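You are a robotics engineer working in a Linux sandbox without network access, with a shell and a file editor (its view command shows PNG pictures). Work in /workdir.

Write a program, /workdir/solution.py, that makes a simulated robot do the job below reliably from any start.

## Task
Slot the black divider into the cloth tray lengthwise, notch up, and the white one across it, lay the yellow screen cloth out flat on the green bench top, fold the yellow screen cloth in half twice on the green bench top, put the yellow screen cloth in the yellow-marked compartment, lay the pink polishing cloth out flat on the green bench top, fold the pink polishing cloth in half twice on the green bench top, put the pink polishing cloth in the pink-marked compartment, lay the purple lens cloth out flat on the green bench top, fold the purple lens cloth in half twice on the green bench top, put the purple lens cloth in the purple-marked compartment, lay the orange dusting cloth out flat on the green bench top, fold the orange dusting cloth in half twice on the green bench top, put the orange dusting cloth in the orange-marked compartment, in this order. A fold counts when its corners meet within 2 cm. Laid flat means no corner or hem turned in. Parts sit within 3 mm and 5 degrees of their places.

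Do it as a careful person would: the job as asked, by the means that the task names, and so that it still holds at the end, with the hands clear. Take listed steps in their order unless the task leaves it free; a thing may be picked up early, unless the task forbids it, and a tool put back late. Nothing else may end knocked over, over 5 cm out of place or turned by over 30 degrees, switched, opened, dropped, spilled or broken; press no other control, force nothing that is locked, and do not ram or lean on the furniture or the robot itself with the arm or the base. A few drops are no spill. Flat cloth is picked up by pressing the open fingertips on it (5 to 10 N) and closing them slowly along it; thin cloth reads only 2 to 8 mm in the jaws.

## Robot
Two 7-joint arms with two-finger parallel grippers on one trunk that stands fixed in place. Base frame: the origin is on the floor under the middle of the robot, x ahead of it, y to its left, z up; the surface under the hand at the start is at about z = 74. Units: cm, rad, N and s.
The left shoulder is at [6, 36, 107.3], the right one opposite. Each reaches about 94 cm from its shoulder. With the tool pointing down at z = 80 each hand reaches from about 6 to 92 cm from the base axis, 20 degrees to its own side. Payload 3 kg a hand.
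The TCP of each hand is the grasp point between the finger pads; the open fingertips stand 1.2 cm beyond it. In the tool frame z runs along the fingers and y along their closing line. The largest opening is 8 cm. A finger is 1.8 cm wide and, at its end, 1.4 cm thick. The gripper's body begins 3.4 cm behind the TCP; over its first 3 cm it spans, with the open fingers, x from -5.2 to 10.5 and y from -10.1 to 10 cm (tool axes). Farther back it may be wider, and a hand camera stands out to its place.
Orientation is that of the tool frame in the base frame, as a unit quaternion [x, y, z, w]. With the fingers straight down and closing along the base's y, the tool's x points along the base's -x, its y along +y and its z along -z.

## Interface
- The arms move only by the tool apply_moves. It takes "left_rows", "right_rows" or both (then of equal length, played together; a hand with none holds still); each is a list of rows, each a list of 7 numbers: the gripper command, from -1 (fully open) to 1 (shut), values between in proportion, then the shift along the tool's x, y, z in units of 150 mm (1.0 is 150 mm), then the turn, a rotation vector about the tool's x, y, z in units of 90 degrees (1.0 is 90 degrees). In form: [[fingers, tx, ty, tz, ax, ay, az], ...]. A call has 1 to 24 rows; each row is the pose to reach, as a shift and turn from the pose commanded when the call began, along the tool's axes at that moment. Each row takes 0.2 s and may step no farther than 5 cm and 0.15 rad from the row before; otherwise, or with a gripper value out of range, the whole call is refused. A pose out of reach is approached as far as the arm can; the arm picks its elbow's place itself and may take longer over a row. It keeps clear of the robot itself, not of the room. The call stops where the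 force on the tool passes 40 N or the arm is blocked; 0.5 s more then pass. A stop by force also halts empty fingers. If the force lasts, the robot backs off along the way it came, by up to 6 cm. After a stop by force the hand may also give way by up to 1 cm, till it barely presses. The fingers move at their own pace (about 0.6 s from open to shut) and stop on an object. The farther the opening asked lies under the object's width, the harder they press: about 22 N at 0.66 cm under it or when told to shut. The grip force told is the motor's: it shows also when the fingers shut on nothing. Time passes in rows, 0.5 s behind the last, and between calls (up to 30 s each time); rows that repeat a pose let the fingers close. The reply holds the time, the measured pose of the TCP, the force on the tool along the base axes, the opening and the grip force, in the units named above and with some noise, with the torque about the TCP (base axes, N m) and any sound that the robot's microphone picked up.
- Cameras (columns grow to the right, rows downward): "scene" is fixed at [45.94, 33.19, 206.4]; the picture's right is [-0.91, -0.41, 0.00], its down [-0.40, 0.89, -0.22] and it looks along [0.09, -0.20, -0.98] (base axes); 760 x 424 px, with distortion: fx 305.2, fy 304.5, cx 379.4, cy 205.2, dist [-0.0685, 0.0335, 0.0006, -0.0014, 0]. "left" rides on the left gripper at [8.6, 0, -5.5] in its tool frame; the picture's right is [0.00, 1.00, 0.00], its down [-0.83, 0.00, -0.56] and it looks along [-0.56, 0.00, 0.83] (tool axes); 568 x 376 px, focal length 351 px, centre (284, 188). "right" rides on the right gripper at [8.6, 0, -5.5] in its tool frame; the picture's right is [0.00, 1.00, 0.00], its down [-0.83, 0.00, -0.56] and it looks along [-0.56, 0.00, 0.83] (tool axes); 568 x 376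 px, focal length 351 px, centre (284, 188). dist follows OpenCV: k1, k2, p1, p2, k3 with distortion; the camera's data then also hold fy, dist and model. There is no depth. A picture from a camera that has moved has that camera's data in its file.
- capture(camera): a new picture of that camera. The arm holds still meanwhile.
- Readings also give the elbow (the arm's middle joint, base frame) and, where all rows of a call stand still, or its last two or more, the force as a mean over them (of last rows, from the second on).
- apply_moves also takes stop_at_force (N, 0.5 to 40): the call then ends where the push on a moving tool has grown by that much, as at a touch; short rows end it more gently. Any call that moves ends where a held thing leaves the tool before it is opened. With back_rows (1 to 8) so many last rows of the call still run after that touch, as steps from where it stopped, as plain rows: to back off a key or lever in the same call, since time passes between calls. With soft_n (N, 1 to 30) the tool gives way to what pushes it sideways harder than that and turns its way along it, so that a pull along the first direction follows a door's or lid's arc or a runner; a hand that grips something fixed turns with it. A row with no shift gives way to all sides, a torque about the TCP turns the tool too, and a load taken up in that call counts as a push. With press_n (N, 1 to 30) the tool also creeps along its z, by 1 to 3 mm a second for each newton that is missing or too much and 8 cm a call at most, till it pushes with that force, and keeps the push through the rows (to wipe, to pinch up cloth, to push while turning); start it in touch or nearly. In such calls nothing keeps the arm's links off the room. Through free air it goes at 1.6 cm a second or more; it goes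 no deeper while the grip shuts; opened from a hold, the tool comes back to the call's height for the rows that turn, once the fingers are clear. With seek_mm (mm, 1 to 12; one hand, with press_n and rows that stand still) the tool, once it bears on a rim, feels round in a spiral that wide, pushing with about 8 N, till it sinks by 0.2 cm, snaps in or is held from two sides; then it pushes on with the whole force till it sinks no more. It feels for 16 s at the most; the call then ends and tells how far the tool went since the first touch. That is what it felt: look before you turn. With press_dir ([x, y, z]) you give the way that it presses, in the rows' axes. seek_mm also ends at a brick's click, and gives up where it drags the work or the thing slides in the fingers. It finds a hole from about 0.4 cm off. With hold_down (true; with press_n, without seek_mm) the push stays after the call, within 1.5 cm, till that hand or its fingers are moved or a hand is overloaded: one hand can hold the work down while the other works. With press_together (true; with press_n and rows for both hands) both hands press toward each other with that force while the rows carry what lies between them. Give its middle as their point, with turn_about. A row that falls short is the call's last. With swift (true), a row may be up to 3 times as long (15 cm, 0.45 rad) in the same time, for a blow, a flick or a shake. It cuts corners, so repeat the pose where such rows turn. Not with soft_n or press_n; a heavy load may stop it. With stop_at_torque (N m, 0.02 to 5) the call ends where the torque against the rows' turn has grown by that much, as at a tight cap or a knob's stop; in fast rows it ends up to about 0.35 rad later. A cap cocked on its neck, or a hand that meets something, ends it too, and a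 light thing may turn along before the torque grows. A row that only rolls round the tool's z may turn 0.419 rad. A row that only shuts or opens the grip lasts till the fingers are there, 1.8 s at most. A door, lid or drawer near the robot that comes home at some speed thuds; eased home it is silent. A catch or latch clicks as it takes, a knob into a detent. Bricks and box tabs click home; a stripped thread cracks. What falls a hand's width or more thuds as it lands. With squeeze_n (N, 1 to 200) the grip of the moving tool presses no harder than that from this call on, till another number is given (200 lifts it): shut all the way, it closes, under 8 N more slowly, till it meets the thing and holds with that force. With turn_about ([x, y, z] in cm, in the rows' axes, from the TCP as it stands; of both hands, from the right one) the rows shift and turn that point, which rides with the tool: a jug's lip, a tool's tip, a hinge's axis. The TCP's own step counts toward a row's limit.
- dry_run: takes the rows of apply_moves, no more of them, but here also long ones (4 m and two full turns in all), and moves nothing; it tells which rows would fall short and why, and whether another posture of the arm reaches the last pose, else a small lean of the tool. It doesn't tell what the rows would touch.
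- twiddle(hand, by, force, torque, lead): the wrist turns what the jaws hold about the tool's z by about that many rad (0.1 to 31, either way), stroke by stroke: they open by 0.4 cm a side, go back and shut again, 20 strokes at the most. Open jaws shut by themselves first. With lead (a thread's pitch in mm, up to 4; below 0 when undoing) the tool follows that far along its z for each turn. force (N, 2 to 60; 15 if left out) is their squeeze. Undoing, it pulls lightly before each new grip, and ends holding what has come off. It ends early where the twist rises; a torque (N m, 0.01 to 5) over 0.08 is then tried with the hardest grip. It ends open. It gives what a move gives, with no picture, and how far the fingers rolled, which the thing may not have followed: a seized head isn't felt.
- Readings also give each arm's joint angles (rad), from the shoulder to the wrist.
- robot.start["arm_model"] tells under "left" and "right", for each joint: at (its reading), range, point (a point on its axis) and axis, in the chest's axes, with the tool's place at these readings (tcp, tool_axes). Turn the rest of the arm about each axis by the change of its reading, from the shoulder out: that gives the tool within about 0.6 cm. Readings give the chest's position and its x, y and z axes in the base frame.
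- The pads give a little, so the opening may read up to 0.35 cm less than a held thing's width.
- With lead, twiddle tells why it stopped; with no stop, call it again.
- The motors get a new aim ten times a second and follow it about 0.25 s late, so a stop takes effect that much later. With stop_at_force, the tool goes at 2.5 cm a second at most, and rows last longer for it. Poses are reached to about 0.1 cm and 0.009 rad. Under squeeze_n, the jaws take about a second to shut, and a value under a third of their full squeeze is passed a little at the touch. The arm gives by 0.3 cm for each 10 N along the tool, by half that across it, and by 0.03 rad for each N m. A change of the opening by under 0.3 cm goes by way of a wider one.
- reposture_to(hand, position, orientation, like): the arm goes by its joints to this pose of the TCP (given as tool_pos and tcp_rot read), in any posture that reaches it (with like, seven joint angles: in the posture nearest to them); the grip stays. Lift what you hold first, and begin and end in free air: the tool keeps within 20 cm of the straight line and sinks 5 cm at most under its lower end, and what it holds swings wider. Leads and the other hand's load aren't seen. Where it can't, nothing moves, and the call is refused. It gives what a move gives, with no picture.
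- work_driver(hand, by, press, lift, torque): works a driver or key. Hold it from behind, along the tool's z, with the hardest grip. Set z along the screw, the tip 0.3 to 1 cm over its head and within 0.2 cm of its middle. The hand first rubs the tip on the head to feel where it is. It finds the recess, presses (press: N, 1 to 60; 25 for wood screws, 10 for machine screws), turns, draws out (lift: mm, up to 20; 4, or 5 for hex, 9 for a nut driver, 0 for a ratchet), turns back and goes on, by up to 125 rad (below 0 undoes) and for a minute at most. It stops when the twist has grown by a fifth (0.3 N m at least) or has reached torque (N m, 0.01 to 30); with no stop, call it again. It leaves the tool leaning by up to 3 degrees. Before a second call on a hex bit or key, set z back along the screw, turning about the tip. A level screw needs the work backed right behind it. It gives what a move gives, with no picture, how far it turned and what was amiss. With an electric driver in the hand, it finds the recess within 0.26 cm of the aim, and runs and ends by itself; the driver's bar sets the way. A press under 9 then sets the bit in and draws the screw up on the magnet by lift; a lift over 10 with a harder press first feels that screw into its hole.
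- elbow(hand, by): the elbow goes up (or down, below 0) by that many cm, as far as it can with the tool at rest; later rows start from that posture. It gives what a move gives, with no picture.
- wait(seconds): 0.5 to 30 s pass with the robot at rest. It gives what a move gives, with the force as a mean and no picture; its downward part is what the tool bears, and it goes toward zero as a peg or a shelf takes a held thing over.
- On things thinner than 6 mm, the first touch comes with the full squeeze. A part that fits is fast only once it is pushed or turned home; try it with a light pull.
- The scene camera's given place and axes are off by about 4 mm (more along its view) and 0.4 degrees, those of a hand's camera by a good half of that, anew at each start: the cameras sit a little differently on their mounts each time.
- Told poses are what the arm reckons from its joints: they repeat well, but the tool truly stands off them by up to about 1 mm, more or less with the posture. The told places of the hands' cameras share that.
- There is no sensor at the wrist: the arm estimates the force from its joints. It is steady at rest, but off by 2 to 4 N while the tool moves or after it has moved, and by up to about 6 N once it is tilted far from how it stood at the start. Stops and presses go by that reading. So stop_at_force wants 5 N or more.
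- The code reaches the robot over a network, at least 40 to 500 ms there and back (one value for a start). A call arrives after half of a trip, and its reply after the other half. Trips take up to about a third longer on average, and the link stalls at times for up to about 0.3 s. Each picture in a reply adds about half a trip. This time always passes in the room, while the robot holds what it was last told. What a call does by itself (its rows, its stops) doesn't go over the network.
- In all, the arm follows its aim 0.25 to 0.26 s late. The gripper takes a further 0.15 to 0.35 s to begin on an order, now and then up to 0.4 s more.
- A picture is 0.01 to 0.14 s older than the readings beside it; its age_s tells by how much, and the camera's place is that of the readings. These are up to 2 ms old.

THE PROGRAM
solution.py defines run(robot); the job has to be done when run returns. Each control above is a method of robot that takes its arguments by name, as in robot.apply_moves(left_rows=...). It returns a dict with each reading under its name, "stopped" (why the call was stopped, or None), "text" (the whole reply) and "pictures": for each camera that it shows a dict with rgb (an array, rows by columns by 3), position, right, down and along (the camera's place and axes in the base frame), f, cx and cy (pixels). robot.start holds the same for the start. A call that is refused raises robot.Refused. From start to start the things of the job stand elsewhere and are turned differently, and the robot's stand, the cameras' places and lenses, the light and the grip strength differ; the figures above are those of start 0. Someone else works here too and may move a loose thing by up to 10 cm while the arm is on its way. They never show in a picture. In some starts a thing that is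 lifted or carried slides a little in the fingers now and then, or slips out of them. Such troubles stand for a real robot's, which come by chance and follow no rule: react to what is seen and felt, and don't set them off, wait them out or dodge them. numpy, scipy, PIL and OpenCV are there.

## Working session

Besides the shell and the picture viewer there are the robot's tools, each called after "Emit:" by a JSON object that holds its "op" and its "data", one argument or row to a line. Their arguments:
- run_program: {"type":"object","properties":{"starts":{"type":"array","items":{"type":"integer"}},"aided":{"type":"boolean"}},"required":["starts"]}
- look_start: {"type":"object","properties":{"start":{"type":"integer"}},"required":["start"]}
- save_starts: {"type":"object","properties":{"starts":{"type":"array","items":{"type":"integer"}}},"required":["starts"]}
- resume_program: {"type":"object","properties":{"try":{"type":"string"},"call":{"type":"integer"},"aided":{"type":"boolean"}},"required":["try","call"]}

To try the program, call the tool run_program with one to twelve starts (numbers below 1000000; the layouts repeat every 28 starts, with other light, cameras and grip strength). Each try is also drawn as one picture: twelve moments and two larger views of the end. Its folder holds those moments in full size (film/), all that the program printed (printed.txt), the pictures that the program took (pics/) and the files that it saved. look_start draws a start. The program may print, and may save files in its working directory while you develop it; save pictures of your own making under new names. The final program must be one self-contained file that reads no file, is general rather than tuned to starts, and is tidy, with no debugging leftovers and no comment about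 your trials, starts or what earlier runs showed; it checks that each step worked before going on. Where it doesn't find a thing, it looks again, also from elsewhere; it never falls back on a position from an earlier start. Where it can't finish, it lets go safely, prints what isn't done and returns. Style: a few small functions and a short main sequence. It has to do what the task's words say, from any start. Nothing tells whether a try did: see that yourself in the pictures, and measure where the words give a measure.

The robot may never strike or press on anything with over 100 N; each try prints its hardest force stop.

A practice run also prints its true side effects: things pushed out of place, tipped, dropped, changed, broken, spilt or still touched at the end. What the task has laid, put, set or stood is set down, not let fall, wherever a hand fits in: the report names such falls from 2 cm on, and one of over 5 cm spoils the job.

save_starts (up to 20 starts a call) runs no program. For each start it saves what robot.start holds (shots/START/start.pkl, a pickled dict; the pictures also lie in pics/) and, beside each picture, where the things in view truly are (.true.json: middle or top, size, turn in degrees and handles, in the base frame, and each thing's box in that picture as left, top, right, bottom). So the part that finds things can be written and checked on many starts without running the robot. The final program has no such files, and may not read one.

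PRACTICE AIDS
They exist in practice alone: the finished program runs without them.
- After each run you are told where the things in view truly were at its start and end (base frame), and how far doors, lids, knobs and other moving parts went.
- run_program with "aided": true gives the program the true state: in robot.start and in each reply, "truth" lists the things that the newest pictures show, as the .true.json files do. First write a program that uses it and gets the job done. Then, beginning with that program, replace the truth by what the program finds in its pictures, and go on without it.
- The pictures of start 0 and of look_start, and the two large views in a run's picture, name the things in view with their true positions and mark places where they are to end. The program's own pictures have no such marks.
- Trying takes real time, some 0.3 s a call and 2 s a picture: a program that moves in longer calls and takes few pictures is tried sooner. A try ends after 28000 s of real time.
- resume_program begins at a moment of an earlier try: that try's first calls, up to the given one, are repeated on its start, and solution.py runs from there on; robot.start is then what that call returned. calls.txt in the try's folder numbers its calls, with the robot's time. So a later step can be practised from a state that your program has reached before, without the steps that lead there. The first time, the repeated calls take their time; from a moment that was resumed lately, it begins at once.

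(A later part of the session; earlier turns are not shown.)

View /workdir/view/a.png

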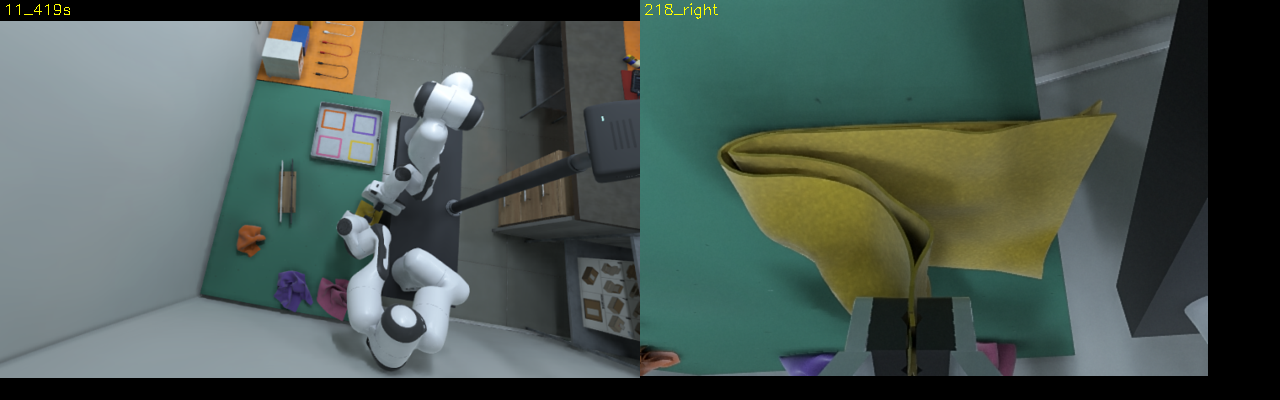

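```bash
cd /workdir && cat src/1_core.py && cat src/5_main.py
```

```text
"""Slot two dividers into a tray, then lay out, fold and stow four cloths.

Lengths are in cm and angles in degrees, in the robot's base frame.
"""
import re
from contextlib import suppress

import cv2
import numpy as np
from scipy.ndimage import distance_transform_edt, map_coordinates
from scipy.optimize import least_squares
from scipy.spatial.transform import Rotation

SIDE = {"left": 1, "right": -1}
OTHER = {"left": "right", "right": "left"}
SHOULDER = {"left": np.array([6.0, 36.0]), "right": np.array([6.0, -36.0])}
CAMERA_PLACE = np.array([8.6, 0.0, -5.5])
CAMERA_AXIS = np.array([-0.56, 0.0, 0.83])
BENCH_Z = 74.0
TOUCH_Z = BENCH_Z + 1.2
TRAY_FLOOR_Z = BENCH_Z + 0.4
TRAY_RIM_Z = BENCH_Z + 4.0
COLOURS = ("yellow", "pink", "purple", "orange")


class Mishap(Exception):
    """A step did not go as planned."""


# ---------------------------------------------------------------- geometry

def norm(v):
    return np.linalg.norm(v, axis=-1)


def unit(v):
    return v / np.maximum(norm(v), 1e-9)[..., None]


def heading(v):
    return np.degrees(np.arctan2(v[1], v[0]))


def towards(angle):
    return np.array([np.cos(np.radians(angle)), np.sin(np.radians(angle))])


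def wrap(angle, span=360):
    return (angle + span / 2) % span - span / 2


def turned(points, angle):
    """Points (2D or 3D) turned about the vertical."""
    size = np.shape(points)[-1]
    return points @ Rotation.from_euler("z", -angle, degrees=True).as_matrix()[:size, :size]


# ------------------------------------------------------------------ motion

def tool_axes(yaw, pitch=0.0, roll=0.0):
    """Fingers down, camera facing along yaw; pitch swings the fingers forward."""
    return Rotation.from_euler("ZYX", [yaw, -pitch, roll], degrees=True).as_matrix() * [-1, 1, -1]


def tool_angles(axes):
    return Rotation.from_matrix(axes * [-1, 1, -1]).as_euler("ZYX", degrees=True) * [1, -1, 1]


def pose(xy=(None, None), z=None, yaw=None, pitch=None, roll=None, gap=None):
    """A waypoint of a hand; whatever is left out stays as it is."""
    return np.array([xy[0], xy[1], z, yaw, pitch, roll, gap], float)


def view_pose(target, distance, yaw, pitch):
    """The waypoint at which a hand's camera looks at a 3D point."""
    place = target - tool_axes(yaw, pitch) @ (CAMERA_PLACE + distance * CAMERA_AXIS)
    return pose(place, place[2], yaw, pitch, 0)


def bearing(hand, xy):
    return heading(xy - SHOULDER[hand])


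def reach(hand, xy):
    return norm(xy - SHOULDER[hand])


def easy_yaw(hand, xy, yaw, span=360):
    """The yaw, give or take whole spans, nearest the middle of the wrist's range."""
    middle = bearing(hand, xy[:2]) - 45 * SIDE[hand]
    return middle + wrap(yaw - middle, span)


class Rig:
    """The robot, moved by waypoints in the base frame."""

    def __init__(self, robot):
        self.robot = robot
        self.state = robot.start
        self.aim = {hand: self.measured(hand) for hand in SIDE}
        self.mount = {hand: np.zeros(6) for hand in SIDE}
        self.rest = {"left": pose((58, 26), 106, -60, 0, 0, 8), "right": pose((44, -60), 106, 60, 0, 0, 8)}

    def place(self, hand):
        return np.array(self.state[hand + "_tool_pos"], float)

    def axes(self, hand):
        return Rotation.from_quat(self.state[hand + "_tcp_rot"]).as_matrix()

    def width(self, hand):
        return self.state[hand + "_width"]

    def holds(self, hand):
        return self.aim[hand][6] < 0.1 and self.width(hand) > 0.11

    def measured(self, hand):
        place = self.place(hand)
        yaw, pitch, roll = tool_angles(self.axes(hand))
        return pose(place, place[2], easy_yaw(hand, place, yaw), pitch, roll, self.width(hand))

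    def look(self, hand):
        return remounted(self.robot.capture(camera=hand)["pictures"][hand], self.mount[hand])

    def raise_elbows(self):
        """Bring back an elbow that has drifted to the side; the hands must be in free air.

        The left elbow is kept leaning inward, away from the wall beside it.
        """
        for hand, lean, play in (("left", 0.17, 0.24), ("right", 0, 0.3)):
            joints, place = self.state[hand + "_joint angles"], self.measured(hand)
            if abs(joints[2] - lean) > play and place[4] < 35:
                swing, twist = SIDE[hand] * np.radians([-bearing(hand, place[:2]), place[3] - bearing(hand, place[:2])])
                upright = [swing - lean, joints[1], lean, joints[3], 0, joints[5], twist]
                before = self.state["t"]  #dbg
                with suppress(self.robot.Refused):
                    self.state = self.robot.reposture_to(hand=hand, position=place[:3].tolist(), like=[*map(float, upright)],
                                                         orientation=list(self.state[hand + "_tcp_rot"]))
                log("   elbow", before, self.state["t"] - before, hand, joints[:3], self.state[hand + "_joint angles"][:3], norm(self.place(hand) - place[:3]), self.state["stopped"])  #dbg

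    def move(self, ways, pace=4.7, hold=0, smooth=False, **options):
        """Take each hand through its waypoints, in step with the other.

        Returns whether a touch that was asked for ended the move. A knock is a Mishap;
        after a stop without force, the move goes on.
        """
        legs = max(len(way) for way in ways.values())
        paths = np.array([[self.aim[hand]] + way + [pose()] * (legs - len(way)) for hand, way in ways.items()])
        for leg in range(legs):
            paths[:, leg + 1] = np.where(np.isnan(paths[:, leg + 1]), paths[:, leg], paths[:, leg + 1])
        for _ in range(5):
            paths[:, 0, :6] = [self.measured(hand)[:6] for hand in ways]
            stopped, leg = self.follow(dict(zip(ways, paths)), row_moments(paths, pace, hold, smooth), options)
            if not stopped:
                return False
            if "force" in stopped:
                break
            paths = paths[:, leg:]
        if "force" in stopped and "stop_at_force" in options:
            return True
        raise Mishap(stopped)

    def follow(self, paths, moments, options):
        """Play the rows of some paths; returns why and on which leg they were stopped, if so."""
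        for first in range(0, len(moments), 24):
            part = moments[first:first + 24]
            tracks = {hand: np.array([np.interp(part, range(len(path)), column) for column in path.T]).T
                      for hand, path in paths.items()}
            rows = {hand + "_rows": [self.row(hand, point) for point in track] for hand, track in tracks.items()}
            try:
                self.state = self.robot.apply_moves(**rows, **options)
            except self.robot.Refused as refusal:
                self.stay(*paths)
                raise Mishap(f"a move was refused: {refusal}") from None
            trace(self, tracks, options)  #dbg
            stopped = self.state["stopped"]
            found = re.search(r"row (\d+)", stopped or "")
            last = min(int(found[1]), len(part)) - 1 if found else -1
            self.aim.update({hand: track[last] for hand, track in tracks.items()})
            if stopped:
                self.stay(*paths)
                return stopped, int(np.ceil(part[last])) - 1
            if first + 24 < len(moments) and any(norm(self.place(hand) - self.aim[hand][:3]) > 0.25 for hand in paths):
                return "a hand falls short", int(part[-1])
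        return None, None

    def feel_down(self, hand):
        """Lower a hand slowly till it touches; returns its height."""
        self.move({hand: [pose(z=TOUCH_Z - 0.4)]}, pace=0.08, stop_at_force=5)
        return self.place(hand)[2]

    def feel_in(self, hand):
        """Press what the shut hand holds on a rim and feel round till it sinks."""
        self.state = self.robot.apply_moves(**{hand + "_rows": [[1, 0, 0, 0, 0, 0, 0]] * 2}, press_n=10, seek_mm=4)
        log("   seek", self.state["t"], self.place(hand), self.state["stopped"], [l for l in self.state["text"].split("\n") if "seek" in l or "felt" in l or "sank" in l])  #dbg
        self.stay(hand)

    def stay(self, *hands):
        for hand in hands:
            self.aim[hand][:6] = self.measured(hand)[:6]

    def row(self, hand, point):
        axes = self.axes(hand)
        shift = (point[:3] - self.place(hand)) @ axes / 15
        turn = Rotation.from_matrix(axes.T @ tool_axes(*point[3:6])).as_rotvec(degrees=True) / 90
        return [float(value) for value in (np.clip(1 - point[6] / 4, -1, 1), *shift, *turn)]


def row_moments(paths, pace, hold, smooth):
    """Where along the paths' legs the rows fall, so that no row steps too far."""
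    step = np.abs(np.diff(paths, axis=1))
    turn = np.hypot(step[..., 3] + step[..., 5], step[..., 4])
    rows = np.maximum(np.maximum(norm(step[..., :3]) / pace, turn / 8).max(axis=0), 1)
    marks = np.append(0, np.cumsum(rows if smooth else np.ceil(rows)))
    share = np.linspace(0, 1, int(np.ceil(marks[-1] * (1.5 if smooth else 1))) + 1)[1:]
    if smooth:
        share = share ** 2 * (3 - 2 * share)
    return np.interp(np.append(share, [1] * hold) * marks[-1], marks, range(len(marks)))


# ------------------------------------------------------------------ the job

def clear_work_area(rig, site):
    """The orange cloth comes last but lies in the way: heap it at the back of the bench."""
    for shade in DIVIDERS:
        site.stands[shade] = find_divider(rig, "right", shade, site.stand)
    find_cloth(rig, site, "orange")
    put_down(rig, pick_up(rig, site, "orange"), site.tray + [35, 65])


def do_cloth(rig, site, colour):
    NOW.update(col=colour, tag="lay")  #dbg
    outline = lay_flat(rig, site, colour)
    outline = fold_first(rig, site, colour, outline)
    outline = fold_second(rig, colour, outline)
    stow(rig, site, colour, outline)


def persist(step, rig, site, *what, tries=6):
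    """Do a step, starting it afresh after each mishap."""
    for tries_left in reversed(range(TUNE("tries", tries))):
        try:
            return step(rig, site, *what)
        except Mishap as mishap:
            log("MISHAP", rig.state["t"], what, mishap)  #dbg
            set_down(rig, site)
            if not tries_left:
                raise


def run(robot):
    rig = Rig(robot)
    steps = [(fit_divider, shade, "divider") for shade in DIVIDERS] + [(do_cloth, colour, "cloth") for colour in COLOURS]
    steps = steps[TUNE("first", 0):TUNE("steps", 6)]  #dbg
    try:
        site = Site(find_marks(rig, "right"))
        rig.rest["left"][1] += site.work[1]
        for hand in ("right", "left"):
            calibrate(rig, hand, site.tray)
        log("MOUNT", {h: m.round(3).tolist() for h, m in rig.mount.items()})  #dbg
        persist(clear_work_area, rig, site)
        while steps:
            persist(steps[0][0], rig, site, steps[0][1])
            log("DONE", steps[0][1], rig.state["t"])  #dbg
            steps.pop(0)
        rig.move({hand: [rig.rest[hand]] for hand in SIDE})
    except Mishap as mishap:
        print(f"Stopped because {mishap}. Not done:", ", ".join(f"the {name} {kind}" for _, name, kind in steps))
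```

```bash
cd /workdir && cat src/4_cloth.py | head -420
```

```text
# ----------------------------------------------------------- handling cloth

CLOTH_SIDE = 25.0
FOLDED_SIDE = 12.8
CLOTH_THICKNESS = 0.15
FINGER_THICKNESS = 1.4
SOFT_GRIP = 0.03
LEFTWARD = np.array([0.0, 1.0])
STRIP_ANGLE = -18


def facing(hand):
    """The yaw at which a hand faces the other one."""
    return -90 * SIDE[hand]


def pair(left, right, lean=3, gap=None, splay=0):
    """Waypoints at which two hands touch the bench; they face each other, but for a splay to the rear."""
    yaw = wrap(heading(right - left) + 135) - 135
    return {"left": pose(left, TOUCH_Z, yaw - splay, lean, 0, gap),
            "right": pose(right, TOUCH_Z, yaw + 180 + splay, lean, 0, gap)}


def abreast(middle, span, ahead=0, **stance):
    """Waypoints of two hands side by side, with their line square to a direction."""
    return pair(middle + span / 2 * towards(ahead + 90), middle - span / 2 * towards(ahead + 90), **stance)


def carry(rig, spots, onward, steps, **options):
    """Move hands in steps from their spots, each step as run, rise and, if need be, opening and outward roll."""
    def waypoint(hand, run, rise, gap=None, roll=0):
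        return pose(spots[hand][:2] + run * onward, spots[hand][2] + rise, *spots[hand][3:5], -SIDE[hand] * roll, gap)

    rig.move({hand: [waypoint(hand, *step) for step in steps] for hand in spots}, **options)


def pinch(rig, spots, height=0.6, press=0.17):
    """Feel down from a height till the open fingertips touch, press a little deeper and close them slowly.

    If a hand is rolled, its higher finger stays on the cloth while the other one scrapes along the bench.
    """
    def closing(spot, gap):
        roll = np.clip(np.radians(spot[5]) * (spot[6] + FINGER_THICKNESS) / (gap + FINGER_THICKNESS), -0.12, 0.12)
        slide = np.sign(roll) * (spot[6] - gap) / 2 - 1.2 * roll
        return pose(spot[:2] + slide * towards(spot[3] + 90), spot[2] + height - abs(roll) * gap / 2, *spot[3:5], np.degrees(roll), gap)

    above = {hand: closing(spot, spot[6]) for hand, spot in spots.items()}
    rig.move({hand: [spot + [*(-back * towards(spot[3])), rise, 0, 0, 0, 0] for back, rise in ((4, 12), (0, 4), (0, 1), (0, 0))]
              for hand, spot in above.items()})
    sunk = {hand: spot[2] - rig.feel_down(hand) + press for hand, spot in above.items()}
    touch = [float(rig.place(h)[2]) for h in spots]  #dbg
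    for ease in (0, 0.07, 0.14, 0.22):
        opening = max(rig.width(hand) for hand in spots)
        gaps = np.linspace(opening, SOFT_GRIP, int(opening / 0.37) + 2)
        with suppress(Mishap):
            rig.move({hand: [np.append(closing(spot, late)[:6] - [0, 0, sunk[hand] - ease, 0, 0, 0], gap)
                             for late, gap in zip([opening, *gaps], [*gaps, SOFT_GRIP])] for hand, spot in spots.items()}, hold=3)
            break
    log("   pinch", rig.state["t"], ease, touch, [(rig.state[h + "_force"][2], rig.width(h)) for h in spots])  #dbg


def corner_spot(hand, tip, inward, layers, bite, lean=0):
    """The waypoint with one finger on a corner of some layers and the other on the bench beyond its tip."""
    yaw = facing(hand) + wrap(heading(inward) + 90 - facing(hand), 180)
    roll = np.degrees(layers * CLOTH_THICKNESS / (bite + 1 + FINGER_THICKNESS)) * towards(yaw + 90) @ inward
    return pose(tip + (bite - 1) / 2 * inward, TOUCH_Z + layers * CLOTH_THICKNESS, yaw, lean, roll, bite + 1)


def scooping(hand, edge, inward, run, z, roll, gap):
    """The waypoint that has the tip of a hand's outer pad some way in from a cloth's edge, at height z."""
    yaw = wrap(heading(inward) + 90 + 58 * SIDE[hand], 180) - 58 * SIDE[hand]
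    offset, lift = turned([gap / 2, TOUCH_Z - BENCH_Z], roll)
    return pose(edge + (run + offset) * inward, z + lift, yaw, 0, roll * towards(yaw + 90) @ inward, gap)


def scoop(rig, edges, inward, steps):
    """Pin a cloth with one finger, turn up its edge like a page with the other and close them on it.

    Each step gives the outer pad's run and its rise over the height first felt, the roll and the opening.
    """
    def way(hand, *steps):
        return [scooping(hand, edges[hand], inward, run, floor[hand] + rise, *rest) for run, rise, *rest in steps]

    floor, (start, _, *stance) = dict.fromkeys(edges, BENCH_Z), steps[0]
    rig.move({hand: way(hand, *((start, rise, *stance) for rise in (8, 3, 1.2, 0.7))) for hand in edges})
    for hand in edges:
        floor[hand] += rig.feel_down(hand) - way(hand, (0, 0.05, *stance))[0][2]
    rig.move({hand: way(hand, *steps) for hand in edges}, pace=0.18, hold=2)
    log("   scoop", rig.state["t"], {h: (round(float(floor[h]), 2), rig.width(h)) for h in edges})  #dbg


def take_corners(rig, tips, inward, layers=1):
    """Scoop up corners of a far hem, each with the hand of its side; tells whether all are held."""
    roll, drag = TUNE("roll", 1.75) * layers, TUNE("drag", 1.1) * (layers - 1)  # the drag brings the hems of two layers level
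    steps = [(-1.1, -0.1, roll, 3.6), (-0.3, -0.1, roll, 2.8)]
    steps += [(drag + run, *rest) for run, *rest in (
        (-0.3, -0.1, roll, 2.8), (0.4, -0.1, 1.25 * roll, 2.1), (0.85, 0.2 + layers * CLOTH_THICKNESS, -8, 1.7),
        (1.3, 0.8, -2, 1.7), (2.3, 0.8, 0, 1.2), (3.5, 1.2, 0, SOFT_GRIP))]
    for deeper in (0, 0.6):
        hems = {hand: tip + TUNE("inset", 0.9) * turned(inward, 90 * SIDE[hand]) + deeper * inward
                for hand, tip in tips.items() if not rig.holds(hand)}
        if hems:
            scoop(rig, hems, inward, steps)
    grips(rig, tips)  #dbg
    return all(rig.holds(hand) for hand in tips)


def iron(rig, edges, dwell=1):
    """Pin a cloth with one finger and wipe it flat with the other, out to an edge.

    Each hand is given a point of the edge and the direction inward from there.
    """
    def way(hand, *steps):
        return [scooping(hand, *edges[hand], run, floor[hand] + rise, -np.degrees(slant / (gap + FINGER_THICKNESS)), gap)
                for run, rise, slant, gap in steps]

    floor = dict.fromkeys(edges, BENCH_Z)
    rig.move({hand: way(hand, (0, 12, 0, 0.3), (5, 5, 0, 0.3), (5, 1.6, 0, 0.3), (5, 1, 0, 0.3)) for hand in edges})
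    for hand in edges:
        floor[hand] += rig.feel_down(hand) - TOUCH_Z - 0.08
    with suppress(Mishap):
        rig.move({hand: way(hand, (5, 0, 0, 0.3), (4.3, 0.1, 0.1, 1), (1.3, 0.1, 0.1, 3.8), (1.1, 0, 0, 3.8)) for hand in edges},
                 pace=0.2, hold=dwell)
    log("   iron", rig.state["t"], {h: (round(float(floor[h]), 2), rig.state[h + "_force"]) for h in edges}, rig.state["stopped"])  #dbg
    rig.move({hand: way(hand, (1.1, 1, 0, 3.8), (1.1, 4, 0, 3.8), (-3, 12, 0, 3.8)) for hand in edges})


def pat(rig, hand, xy, yaw):
    """Press the shut fingertips on a cloth."""
    rig.move({hand: [pose(xy, TOUCH_Z + 5, yaw, 0, 0, 0.2), pose(z=TOUCH_Z + 1.4)]}, pace=3, hold=1)
    rig.feel_down(hand)
    rig.move({hand: [pose(z=TOUCH_Z + 1.4), pose(z=TOUCH_Z + 5)]})


def check_grip(rig, *hands):
    grips(rig, hands)  #dbg
    if not all(rig.holds(hand) for hand in hands):
        raise Mishap("the cloth is not in the fingers")


def depth_in(outline, xy):
    """How far a point lies inside an outline; negative outside."""
    return cv2.pointPolygonTest(outline, (float(xy[0]), float(xy[1])), True)


def find_cloth(rig, site, colour):
    """Outline of a cloth, wherever on the bench it lies."""
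    for hand, near in (("left", (11, 66)), ("left", (19, 60)), ("left", (0, 40)), ("right", (0, 5)), ("right", (25, 15))):
        if hand == "left":
            rig.move({hand: [view_pose(np.append(site.tray + near, BENCH_Z), 54, -10, -25)], "right": [rig.rest["right"]]})
            rig.raise_elbows()
        if colour in site.note_cloths(rig.look(hand) if hand == "left" else look_at(rig, hand, site.tray + near)):
            return site.cloths[colour]
    raise Mishap(f"the {colour} cloth was not found")


def pick_up(rig, site, colour):
    """Lift a cloth, however it lies, by a spot clear of other things; returns the hand that holds it."""
    outline, others = site.cloths[colour], [site.cloths[other] for other in site.cloths if other != colour]

    def drawback(hand, xy):
        crowding = sum(max(0, 6 + depth_in(other, xy)) for other in others) + 3 * max(0, 7 - site.room_at(xy))
        strain = max(0, abs(reach(hand, xy) - 54) - 22) + 2 * (hand == "right")
        return norm(xy - site.work) + 5 * (2 * max(0, 3.5 - depth_in(outline, xy)) + crowding + strain)

    grid = middle_of(outline) + np.mgrid[-14:14:0.7, -14:14:0.7].reshape(2, -1).T
    hand, spot = min(((hand, xy) for xy in grid if depth_in(outline, xy) > 0 for hand in SIDE),
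                     key=lambda choice: drawback(*choice))
    pinch(rig, {hand: pose(spot, TOUCH_Z, 0, 0, 0, 5.5)}, height=1.4)
    rig.move({hand: [pose(z=BENCH_Z + 10), pose(spot + 4 * unit(site.work - spot), BENCH_Z + 33)]}, pace=3.5)
    check_grip(rig, hand)
    return hand


def put_down(rig, hand, place):
    """Lower a hanging cloth into a heap on the bench."""
    rig.move({hand: [pose(place), pose(z=BENCH_Z + 5)]}, pace=4)
    rig.move({hand: [pose(gap=8), pose(), pose(), pose(z=BENCH_Z + 14), pose(place - [8, 0], BENCH_Z + 28)]})


# ------------------------------------------------- opening a cloth in the air

HANG_AXIS = np.array([50.0, 0.0])
HANG_Z = BENCH_Z + 51
VIEW_DISTANCE = 34
VIEW_TURNS = (-68, -23, 22, 67)


def approach_yaw(hand):
    return -102 * SIDE[hand]


def hanging_mask(picture, colour):
    """The hanging cloth, without things of its colour on the bench behind it."""
    mask = tint_mask(picture, colour, against_grey=True)
    pixels = np.argwhere(mask)
    mask[tuple(pixels[unit(rays(picture, pixels[:, ::-1]))[:, 2] < -0.11].T)] = 0
    blobs = sorted(contours(mask), key=cv2.contourArea)
    if not blobs or cv2.contourArea(blobs[-1]) < 1500:
        raise Mishap("no cloth hangs from the hand")
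    return cv2.drawContours(np.zeros_like(mask), blobs[-1:], 0, 1, -1)


def beside(picture, mask, points):
    """How far points show outside a mask: once with height counting much, once hardly."""
    pixels = project(picture, points).T[::-1]
    return np.array([map_coordinates(distance_transform_edt(mask == 0, sampling=(weight, 1)), pixels, order=0, cval=999)
                     for weight in (4, 0.15)]) * VIEW_DISTANCE / picture["f"]


def hanging_shape(rig, holder, colour):
    """Turn the cloth before the other hand's camera and carve its lower part out of space.

    Returns points measured from the grip, and the margin that the cloth's sway added to them.
    """
    viewer, grip = OTHER[holder], np.append(HANG_AXIS, HANG_Z)

    def misses(points, turn, level):
        view = view_pose(grip + [0, 0, level + 8], VIEW_DISTANCE, approach_yaw(viewer), 70)
        rig.move({holder: [pose(HANG_AXIS, HANG_Z, facing(holder) + turn, 0, 0)], viewer: [view]}, smooth=True, hold=1)
        picture = rig.look(viewer)
        keep_view(rig, holder, picture, turn)  #dbg
        return beside(picture, hanging_mask(picture, colour), grip + turned(points, turn))

    plane = turned(np.mgrid[0:1, -15:15:0.3, -37:-3:0.3].reshape(3, -1).T, approach_yaw(viewer) - VIEW_TURNS[0])
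    low = np.min(plane[:, 2] + 3 * misses(plane, VIEW_TURNS[0], -31)[0])
    space = np.mgrid[-13:13:0.3, -13:13:0.3, low - 7:low + 11:0.3].reshape(3, -1).T
    strict, loose = np.sort([misses(space, turn, low) for turn in VIEW_TURNS], axis=0).swapaxes(0, 1)
    miss = np.maximum(strict[-2], loose[-1])  # a tip seen edge-on may be missing from one view
    margin = miss[np.argmin(space[:, 2] + 3 * miss)] + 0.3
    if margin > 3:
        raise Mishap("the hanging cloth cannot be made out")
    return space[miss < margin], margin


def corner_hold(shape):
    """The lowest corner of a hanging shape and the side from which it is easiest to reach."""
    tip = shape[shape[:, 2].argmin()]
    tip = shape[(norm(shape - tip) < 1.8) & (shape[:, 2] < tip[2] + 1.3)].mean(axis=0)
    spot = np.append(tip[:2], shape[:, 2].min() + 1.4)
    around = (shape - spot)[shape[:, 2] < spot[2] + 6, :2]
    return spot, {side: np.max(around @ towards(side)) for side in range(0, 360, 10)}


def hem_holds(shape, margin):
    """The two places where the hems rise from the lowest corner, each with the side it faces."""
    level = shape[:, 2].min() + 5
    cut = shape[np.abs(shape[:, 2] - level) < 0.2, :2]
    across = np.linalg.svd(cut - cut.mean(axis=0), full_matrices=False)[2][0]
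    holds = []
    for out in (across, -across):
        extent = cut @ out
        end = cut[extent > extent.max() - 2].mean(axis=0)
        holds.append((np.append(end + (extent.max() - margin - 1.2 - end @ out) * out, level), heading(out)))
    return holds


def turn_for(holder, side):
    """How far the holder must turn to show a side of the cloth to the other hand."""
    return wrap(approach_yaw(OTHER[holder]) + 180 - side)


def take_hanging(rig, holder, spot, side):
    """Close the free hand, held level, on a spot of the hanging cloth."""
    taker, turn = OTHER[holder], turn_for(holder, side)
    xy, z = HANG_AXIS + turned(spot[:2], turn), HANG_Z + spot[2]
    yaw = approach_yaw(taker)
    back = pose(xy - 10 * towards(yaw), z - 1, yaw, 85, 0, 6)
    rig.move({holder: [pose(yaw=facing(holder) + turn)], taker: [back]}, smooth=True, hold=6)
    aim_error(rig, taker, np.append(xy, z), turn)  #dbg
    rig.move({taker: [pose(xy - 4 * towards(yaw)), pose(xy, z), pose(), pose(gap=3), pose(gap=0)]}, pace=2, hold=3)
    grips(rig, [taker])  #dbg
    if not rig.holds(taker):
        rig.move({taker: [pose(gap=8), back]})
    return rig.holds(taker)


def level_hands(rig, holder, span, z, pitch):
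    """Swing the two grips side by side."""
    taker = OTHER[holder]
    start = {hand: rig.measured(hand) for hand in SIDE}
    middle, apart = (rig.place(holder) + rig.place(taker)) / 2, rig.place(holder) - rig.place(taker)
    ways = {holder: [], taker: []}
    for share in (0.25, 0.5, 0.75, 1):
        half = unit(unit(apart) * (1 - share) + [0, SIDE[holder] * share, 0]) * (norm(apart) * (1 - share) + span * share) / 2
        for hand, sign in ((holder, 1), (taker, -1)):
            place = middle * (1 - share) + np.append(HANG_AXIS, z) * share + sign * half
            yaw = np.interp(share, [0, 0.6], [start[hand][3], facing(hand)])
            ways[hand].append(pose(place, place[2], yaw, start[hand][4] * (1 - share) + pitch * share, 0))
    rig.move(ways, pace=4.2)


def hand_over(rig, holder):
    taker = OTHER[holder]
    level_hands(rig, holder, min(norm(rig.place(holder) - rig.place(taker)) - 0.5, 13), HANG_Z - 9, 45)
    check_grip(rig, taker)
    away = HANG_AXIS + [0, 24 * SIDE[holder]]
    rig.move({holder: [pose(gap=8), pose(), pose(), pose(away), pose(z=HANG_Z - 20, yaw=approach_yaw(holder), pitch=60)],
              taker: [pose(), pose(), pose(), pose(z=HANG_Z - 4), pose(HANG_AXIS, HANG_Z, facing(taker) - 30, 0)]})


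def swing_round(rig, spots, onward, run, rise):
    """Bring the hands to a step from their spots, keeping the cloth between them stretched."""
    start = {hand: rig.measured(hand) for hand in SIDE}
    spans = [norm(both["left"][:2] - both["right"][:2]) for both in (start, spots)]
    ways = {hand: [] for hand in SIDE}
    for share in np.linspace(0, 1, 5)[1:]:
        now = {hand: start[hand] + share * (spot + [*(run * onward), rise, 0, 0, 0, 0] - start[hand])
               for hand, spot in spots.items()}
        middle = (now["left"][:2] + now["right"][:2]) / 2
        for hand, spot in now.items():
            ways[hand].append(pose(middle + np.interp(share, [0, 1], spans) / 2 * unit(spot[:2] - middle), *spot[2:6]))
    rig.move(ways, smooth=True, hold=3)
    check_grip(rig, *SIDE)


def lay_down(rig, place, span, ahead):
    """Draw a cloth that hangs between the hands backward onto the bench, and let go of it at a place."""
    spots, onward = abreast(place, span, ahead), -towards(ahead)
    run = place[0] - 63
    swing_round(rig, spots, onward, run, 28)
    corners(rig, "hanging"); log("   F", rig.state["left_force"], rig.state["right_force"])  #dbg
    carry(rig, spots, onward, [(run, 24.5), (run + 4, 21), (-4, 2.8), (0, 0.6)], pace=2.5)
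    carry(rig, spots, onward, [(gap / 2 - 0.5, 0.6, gap) for gap in (1, 2, 3, 4, 4, 4)] + [(2, 2, 4, 4), (2, 6, 4, 10)], pace=1.2)


def open_in_air(rig, site, colour):
    """Regrip till the cloth hangs by a corner, take a far hem too and lay it down with one fold left in it."""
    if pick_up(rig, site, colour) == "right":
        put_down(rig, "right", site.work + 6 * LEFTWARD)
        return
    rig.move({"left": [pose(), pose(HANG_AXIS, HANG_Z, facing("left") - 40)],
              "right": [pose((55, -42), 104, 100, 0), pose((55, -30), 104, approach_yaw("right"), 55)]})
    holder = "left"
    for _ in range(7):
        rig.raise_elbows()
        shape, margin = hanging_shape(rig, holder, colour)
        log("  hang", holder, "t", rig.state["t"], "low", shape[:, 2].min().round(1), "margin", margin)  #dbg
        if shape[:, 2].min() > -1.15 * CLOTH_SIDE:
            spot, bulk = corner_hold(shape)
            side = min(bulk, key=lambda side: max(bulk[side], 2.5) + (turn_for(holder, side) / 75) ** 2)
            if take_hanging(rig, holder, spot, side):
                hand_over(rig, holder)
                holder = OTHER[holder]
        elif take_hanging(rig, holder, *min(hem_holds(shape, margin), key=lambda hold: abs(turn_for(holder, hold[1])))):
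            span = norm(rig.place("left") - rig.place("right")) + 0.5
            level_hands(rig, holder, span, HANG_Z - 17, 15)
            return lay_down(rig, site.work + [-4.5, 2], span, 18 * SIDE[holder])
    raise Mishap("the cloth would not open")


# --------------------------------------------------- flattening and folding

def survey(rig, site, colour, place):
    """Outline of the cloth in the work area, seen from above a place."""
    rig.move({"left": [pose(z=BENCH_Z + 14, gap=8), view_pose(np.append(place, BENCH_Z), 45, -90, -28)],
              "right": [pose(rig.place("right")[:2] - 8 * LEFTWARD, BENCH_Z + 14, gap=8),
                        pose(site.work - [5, 34], BENCH_Z + 22, 45, 0, 0)]})
    rig.raise_elbows()
    picture = rig.look("left")
    outline, bench = site.note_cloths(picture).get(colour), see_spread(picture, "green")
    site.edge = np.percentile(bench[np.abs(bench[:, 1] - place[1]) < 20, 0], 0.3)
    log("   edge", site.edge)  #dbg
    keep_survey(rig, picture, outline, site.work)  #dbg
    if outline is None:
        raise Mishap(f"the {colour} cloth is not in the work area")
    return outline


def misshape(outline, width, length):
    """How far, at worst, an outline is from a full rectangle of a size."""
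    box = see_rectangle(outline)
    sides = norm(box - np.roll(box, -1, axis=0))
    blunt = max(-depth_in(outline, corner) for corner in box)
    ragged = max(abs(depth_in(np.float32(box), xy)) for xy in outline)
    log("  shape", sides, "blunt %.2f ragged %.2f" % (blunt, ragged))  #dbg
    return max(blunt, ragged, *0.6 * np.abs(np.sort(sides) - [width, width, length, length]))


def far_hem(site, outline):
    """Left and right corner of a straight, square hem on the far side of an outline, or None."""
    found = []
    tips = see_corners(outline)
    for right, ahead, back in tips:
        for left, on, behind in tips:
            along = heading(left - right)
            bends = np.array([heading(ahead), heading(-behind), heading(back) - 90, heading(on) - 90]) - along
            awkward = max(0, abs(wrap(along - 95)) - 40) + 20 * max(0, reach("left", left) - 78, reach("right", right) - 78)
            awkward += 40 * (min(site.room_at(left + 2.4 * towards(along - 135)), site.room_at(right + 2.4 * towards(along - 45))) < 3.3)
            found.append((abs(norm(left - right) - CLOTH_SIDE + 0.5) + np.abs(wrap(bends)).sum() / 12 + awkward / 4, left, right))
    flaw, left, right = min(found, key=lambda hem: hem[0], default=(np.inf,) * 3)
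    log("  hem flaw", np.round(flaw, 1), left, right)  #dbg
    return (left, right) if flaw < 9 else None


def lay_by_hem(rig, site, left, right):
    """Lift a cloth by both corners of its far hem, pull that hem taut and draw the cloth out flat."""
    middle, ahead = (left + right) / 2, heading(right - left) + 90
    inward = -towards(ahead)
    if not take_corners(rig, {"left": left, "right": right}, inward):
        spots = abreast(middle, norm(right - left) - 2, ahead)
        return carry(rig, spots, inward, [(3, 2), (1, 0.8), (0, 0.8, 3), (0, 0.8), (0, 0.8), (0, 5)], pace=1.2)
    span = norm(rig.place("left") - rig.place("right"))
    carry(rig, abreast(middle, span, ahead), inward, [(7, 7), (9, CLOTH_SIDE + 3)], pace=3)
    carry(rig, abreast(middle, CLOTH_SIDE + 1, ahead), inward, [(9, CLOTH_SIDE + 3)], pace=0.1, stop_at_force=5)
    log("   taut", span, norm(rig.place("left") - rig.place("right")), rig.state["left_force"], rig.state["right_force"], (rig.state["stopped"] or "")[:60])  #dbg
    lay_down(rig, site.work - [CLOTH_SIDE / 2, 0], norm(rig.place("left") - rig.place("right")) - TUNE("ease", 0.9), 0)


def smooth_out(rig, site, colour, outline):
    """Wipe out the corners of a spread cloth, two opposite ones at a time; returns its new outline."""
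    box = see_rectangle(outline)
    for left, right in ((0, 2), (3, 1)):
        iron(rig, {"left": corner_of(box, left), "right": corner_of(box, right)})
    return survey(rig, site, colour, site.work)


def lay_flat(rig, site, colour):
    """Spread a cloth out in the work area; returns its outline."""
    outline = find_cloth(rig, site, colour)
```

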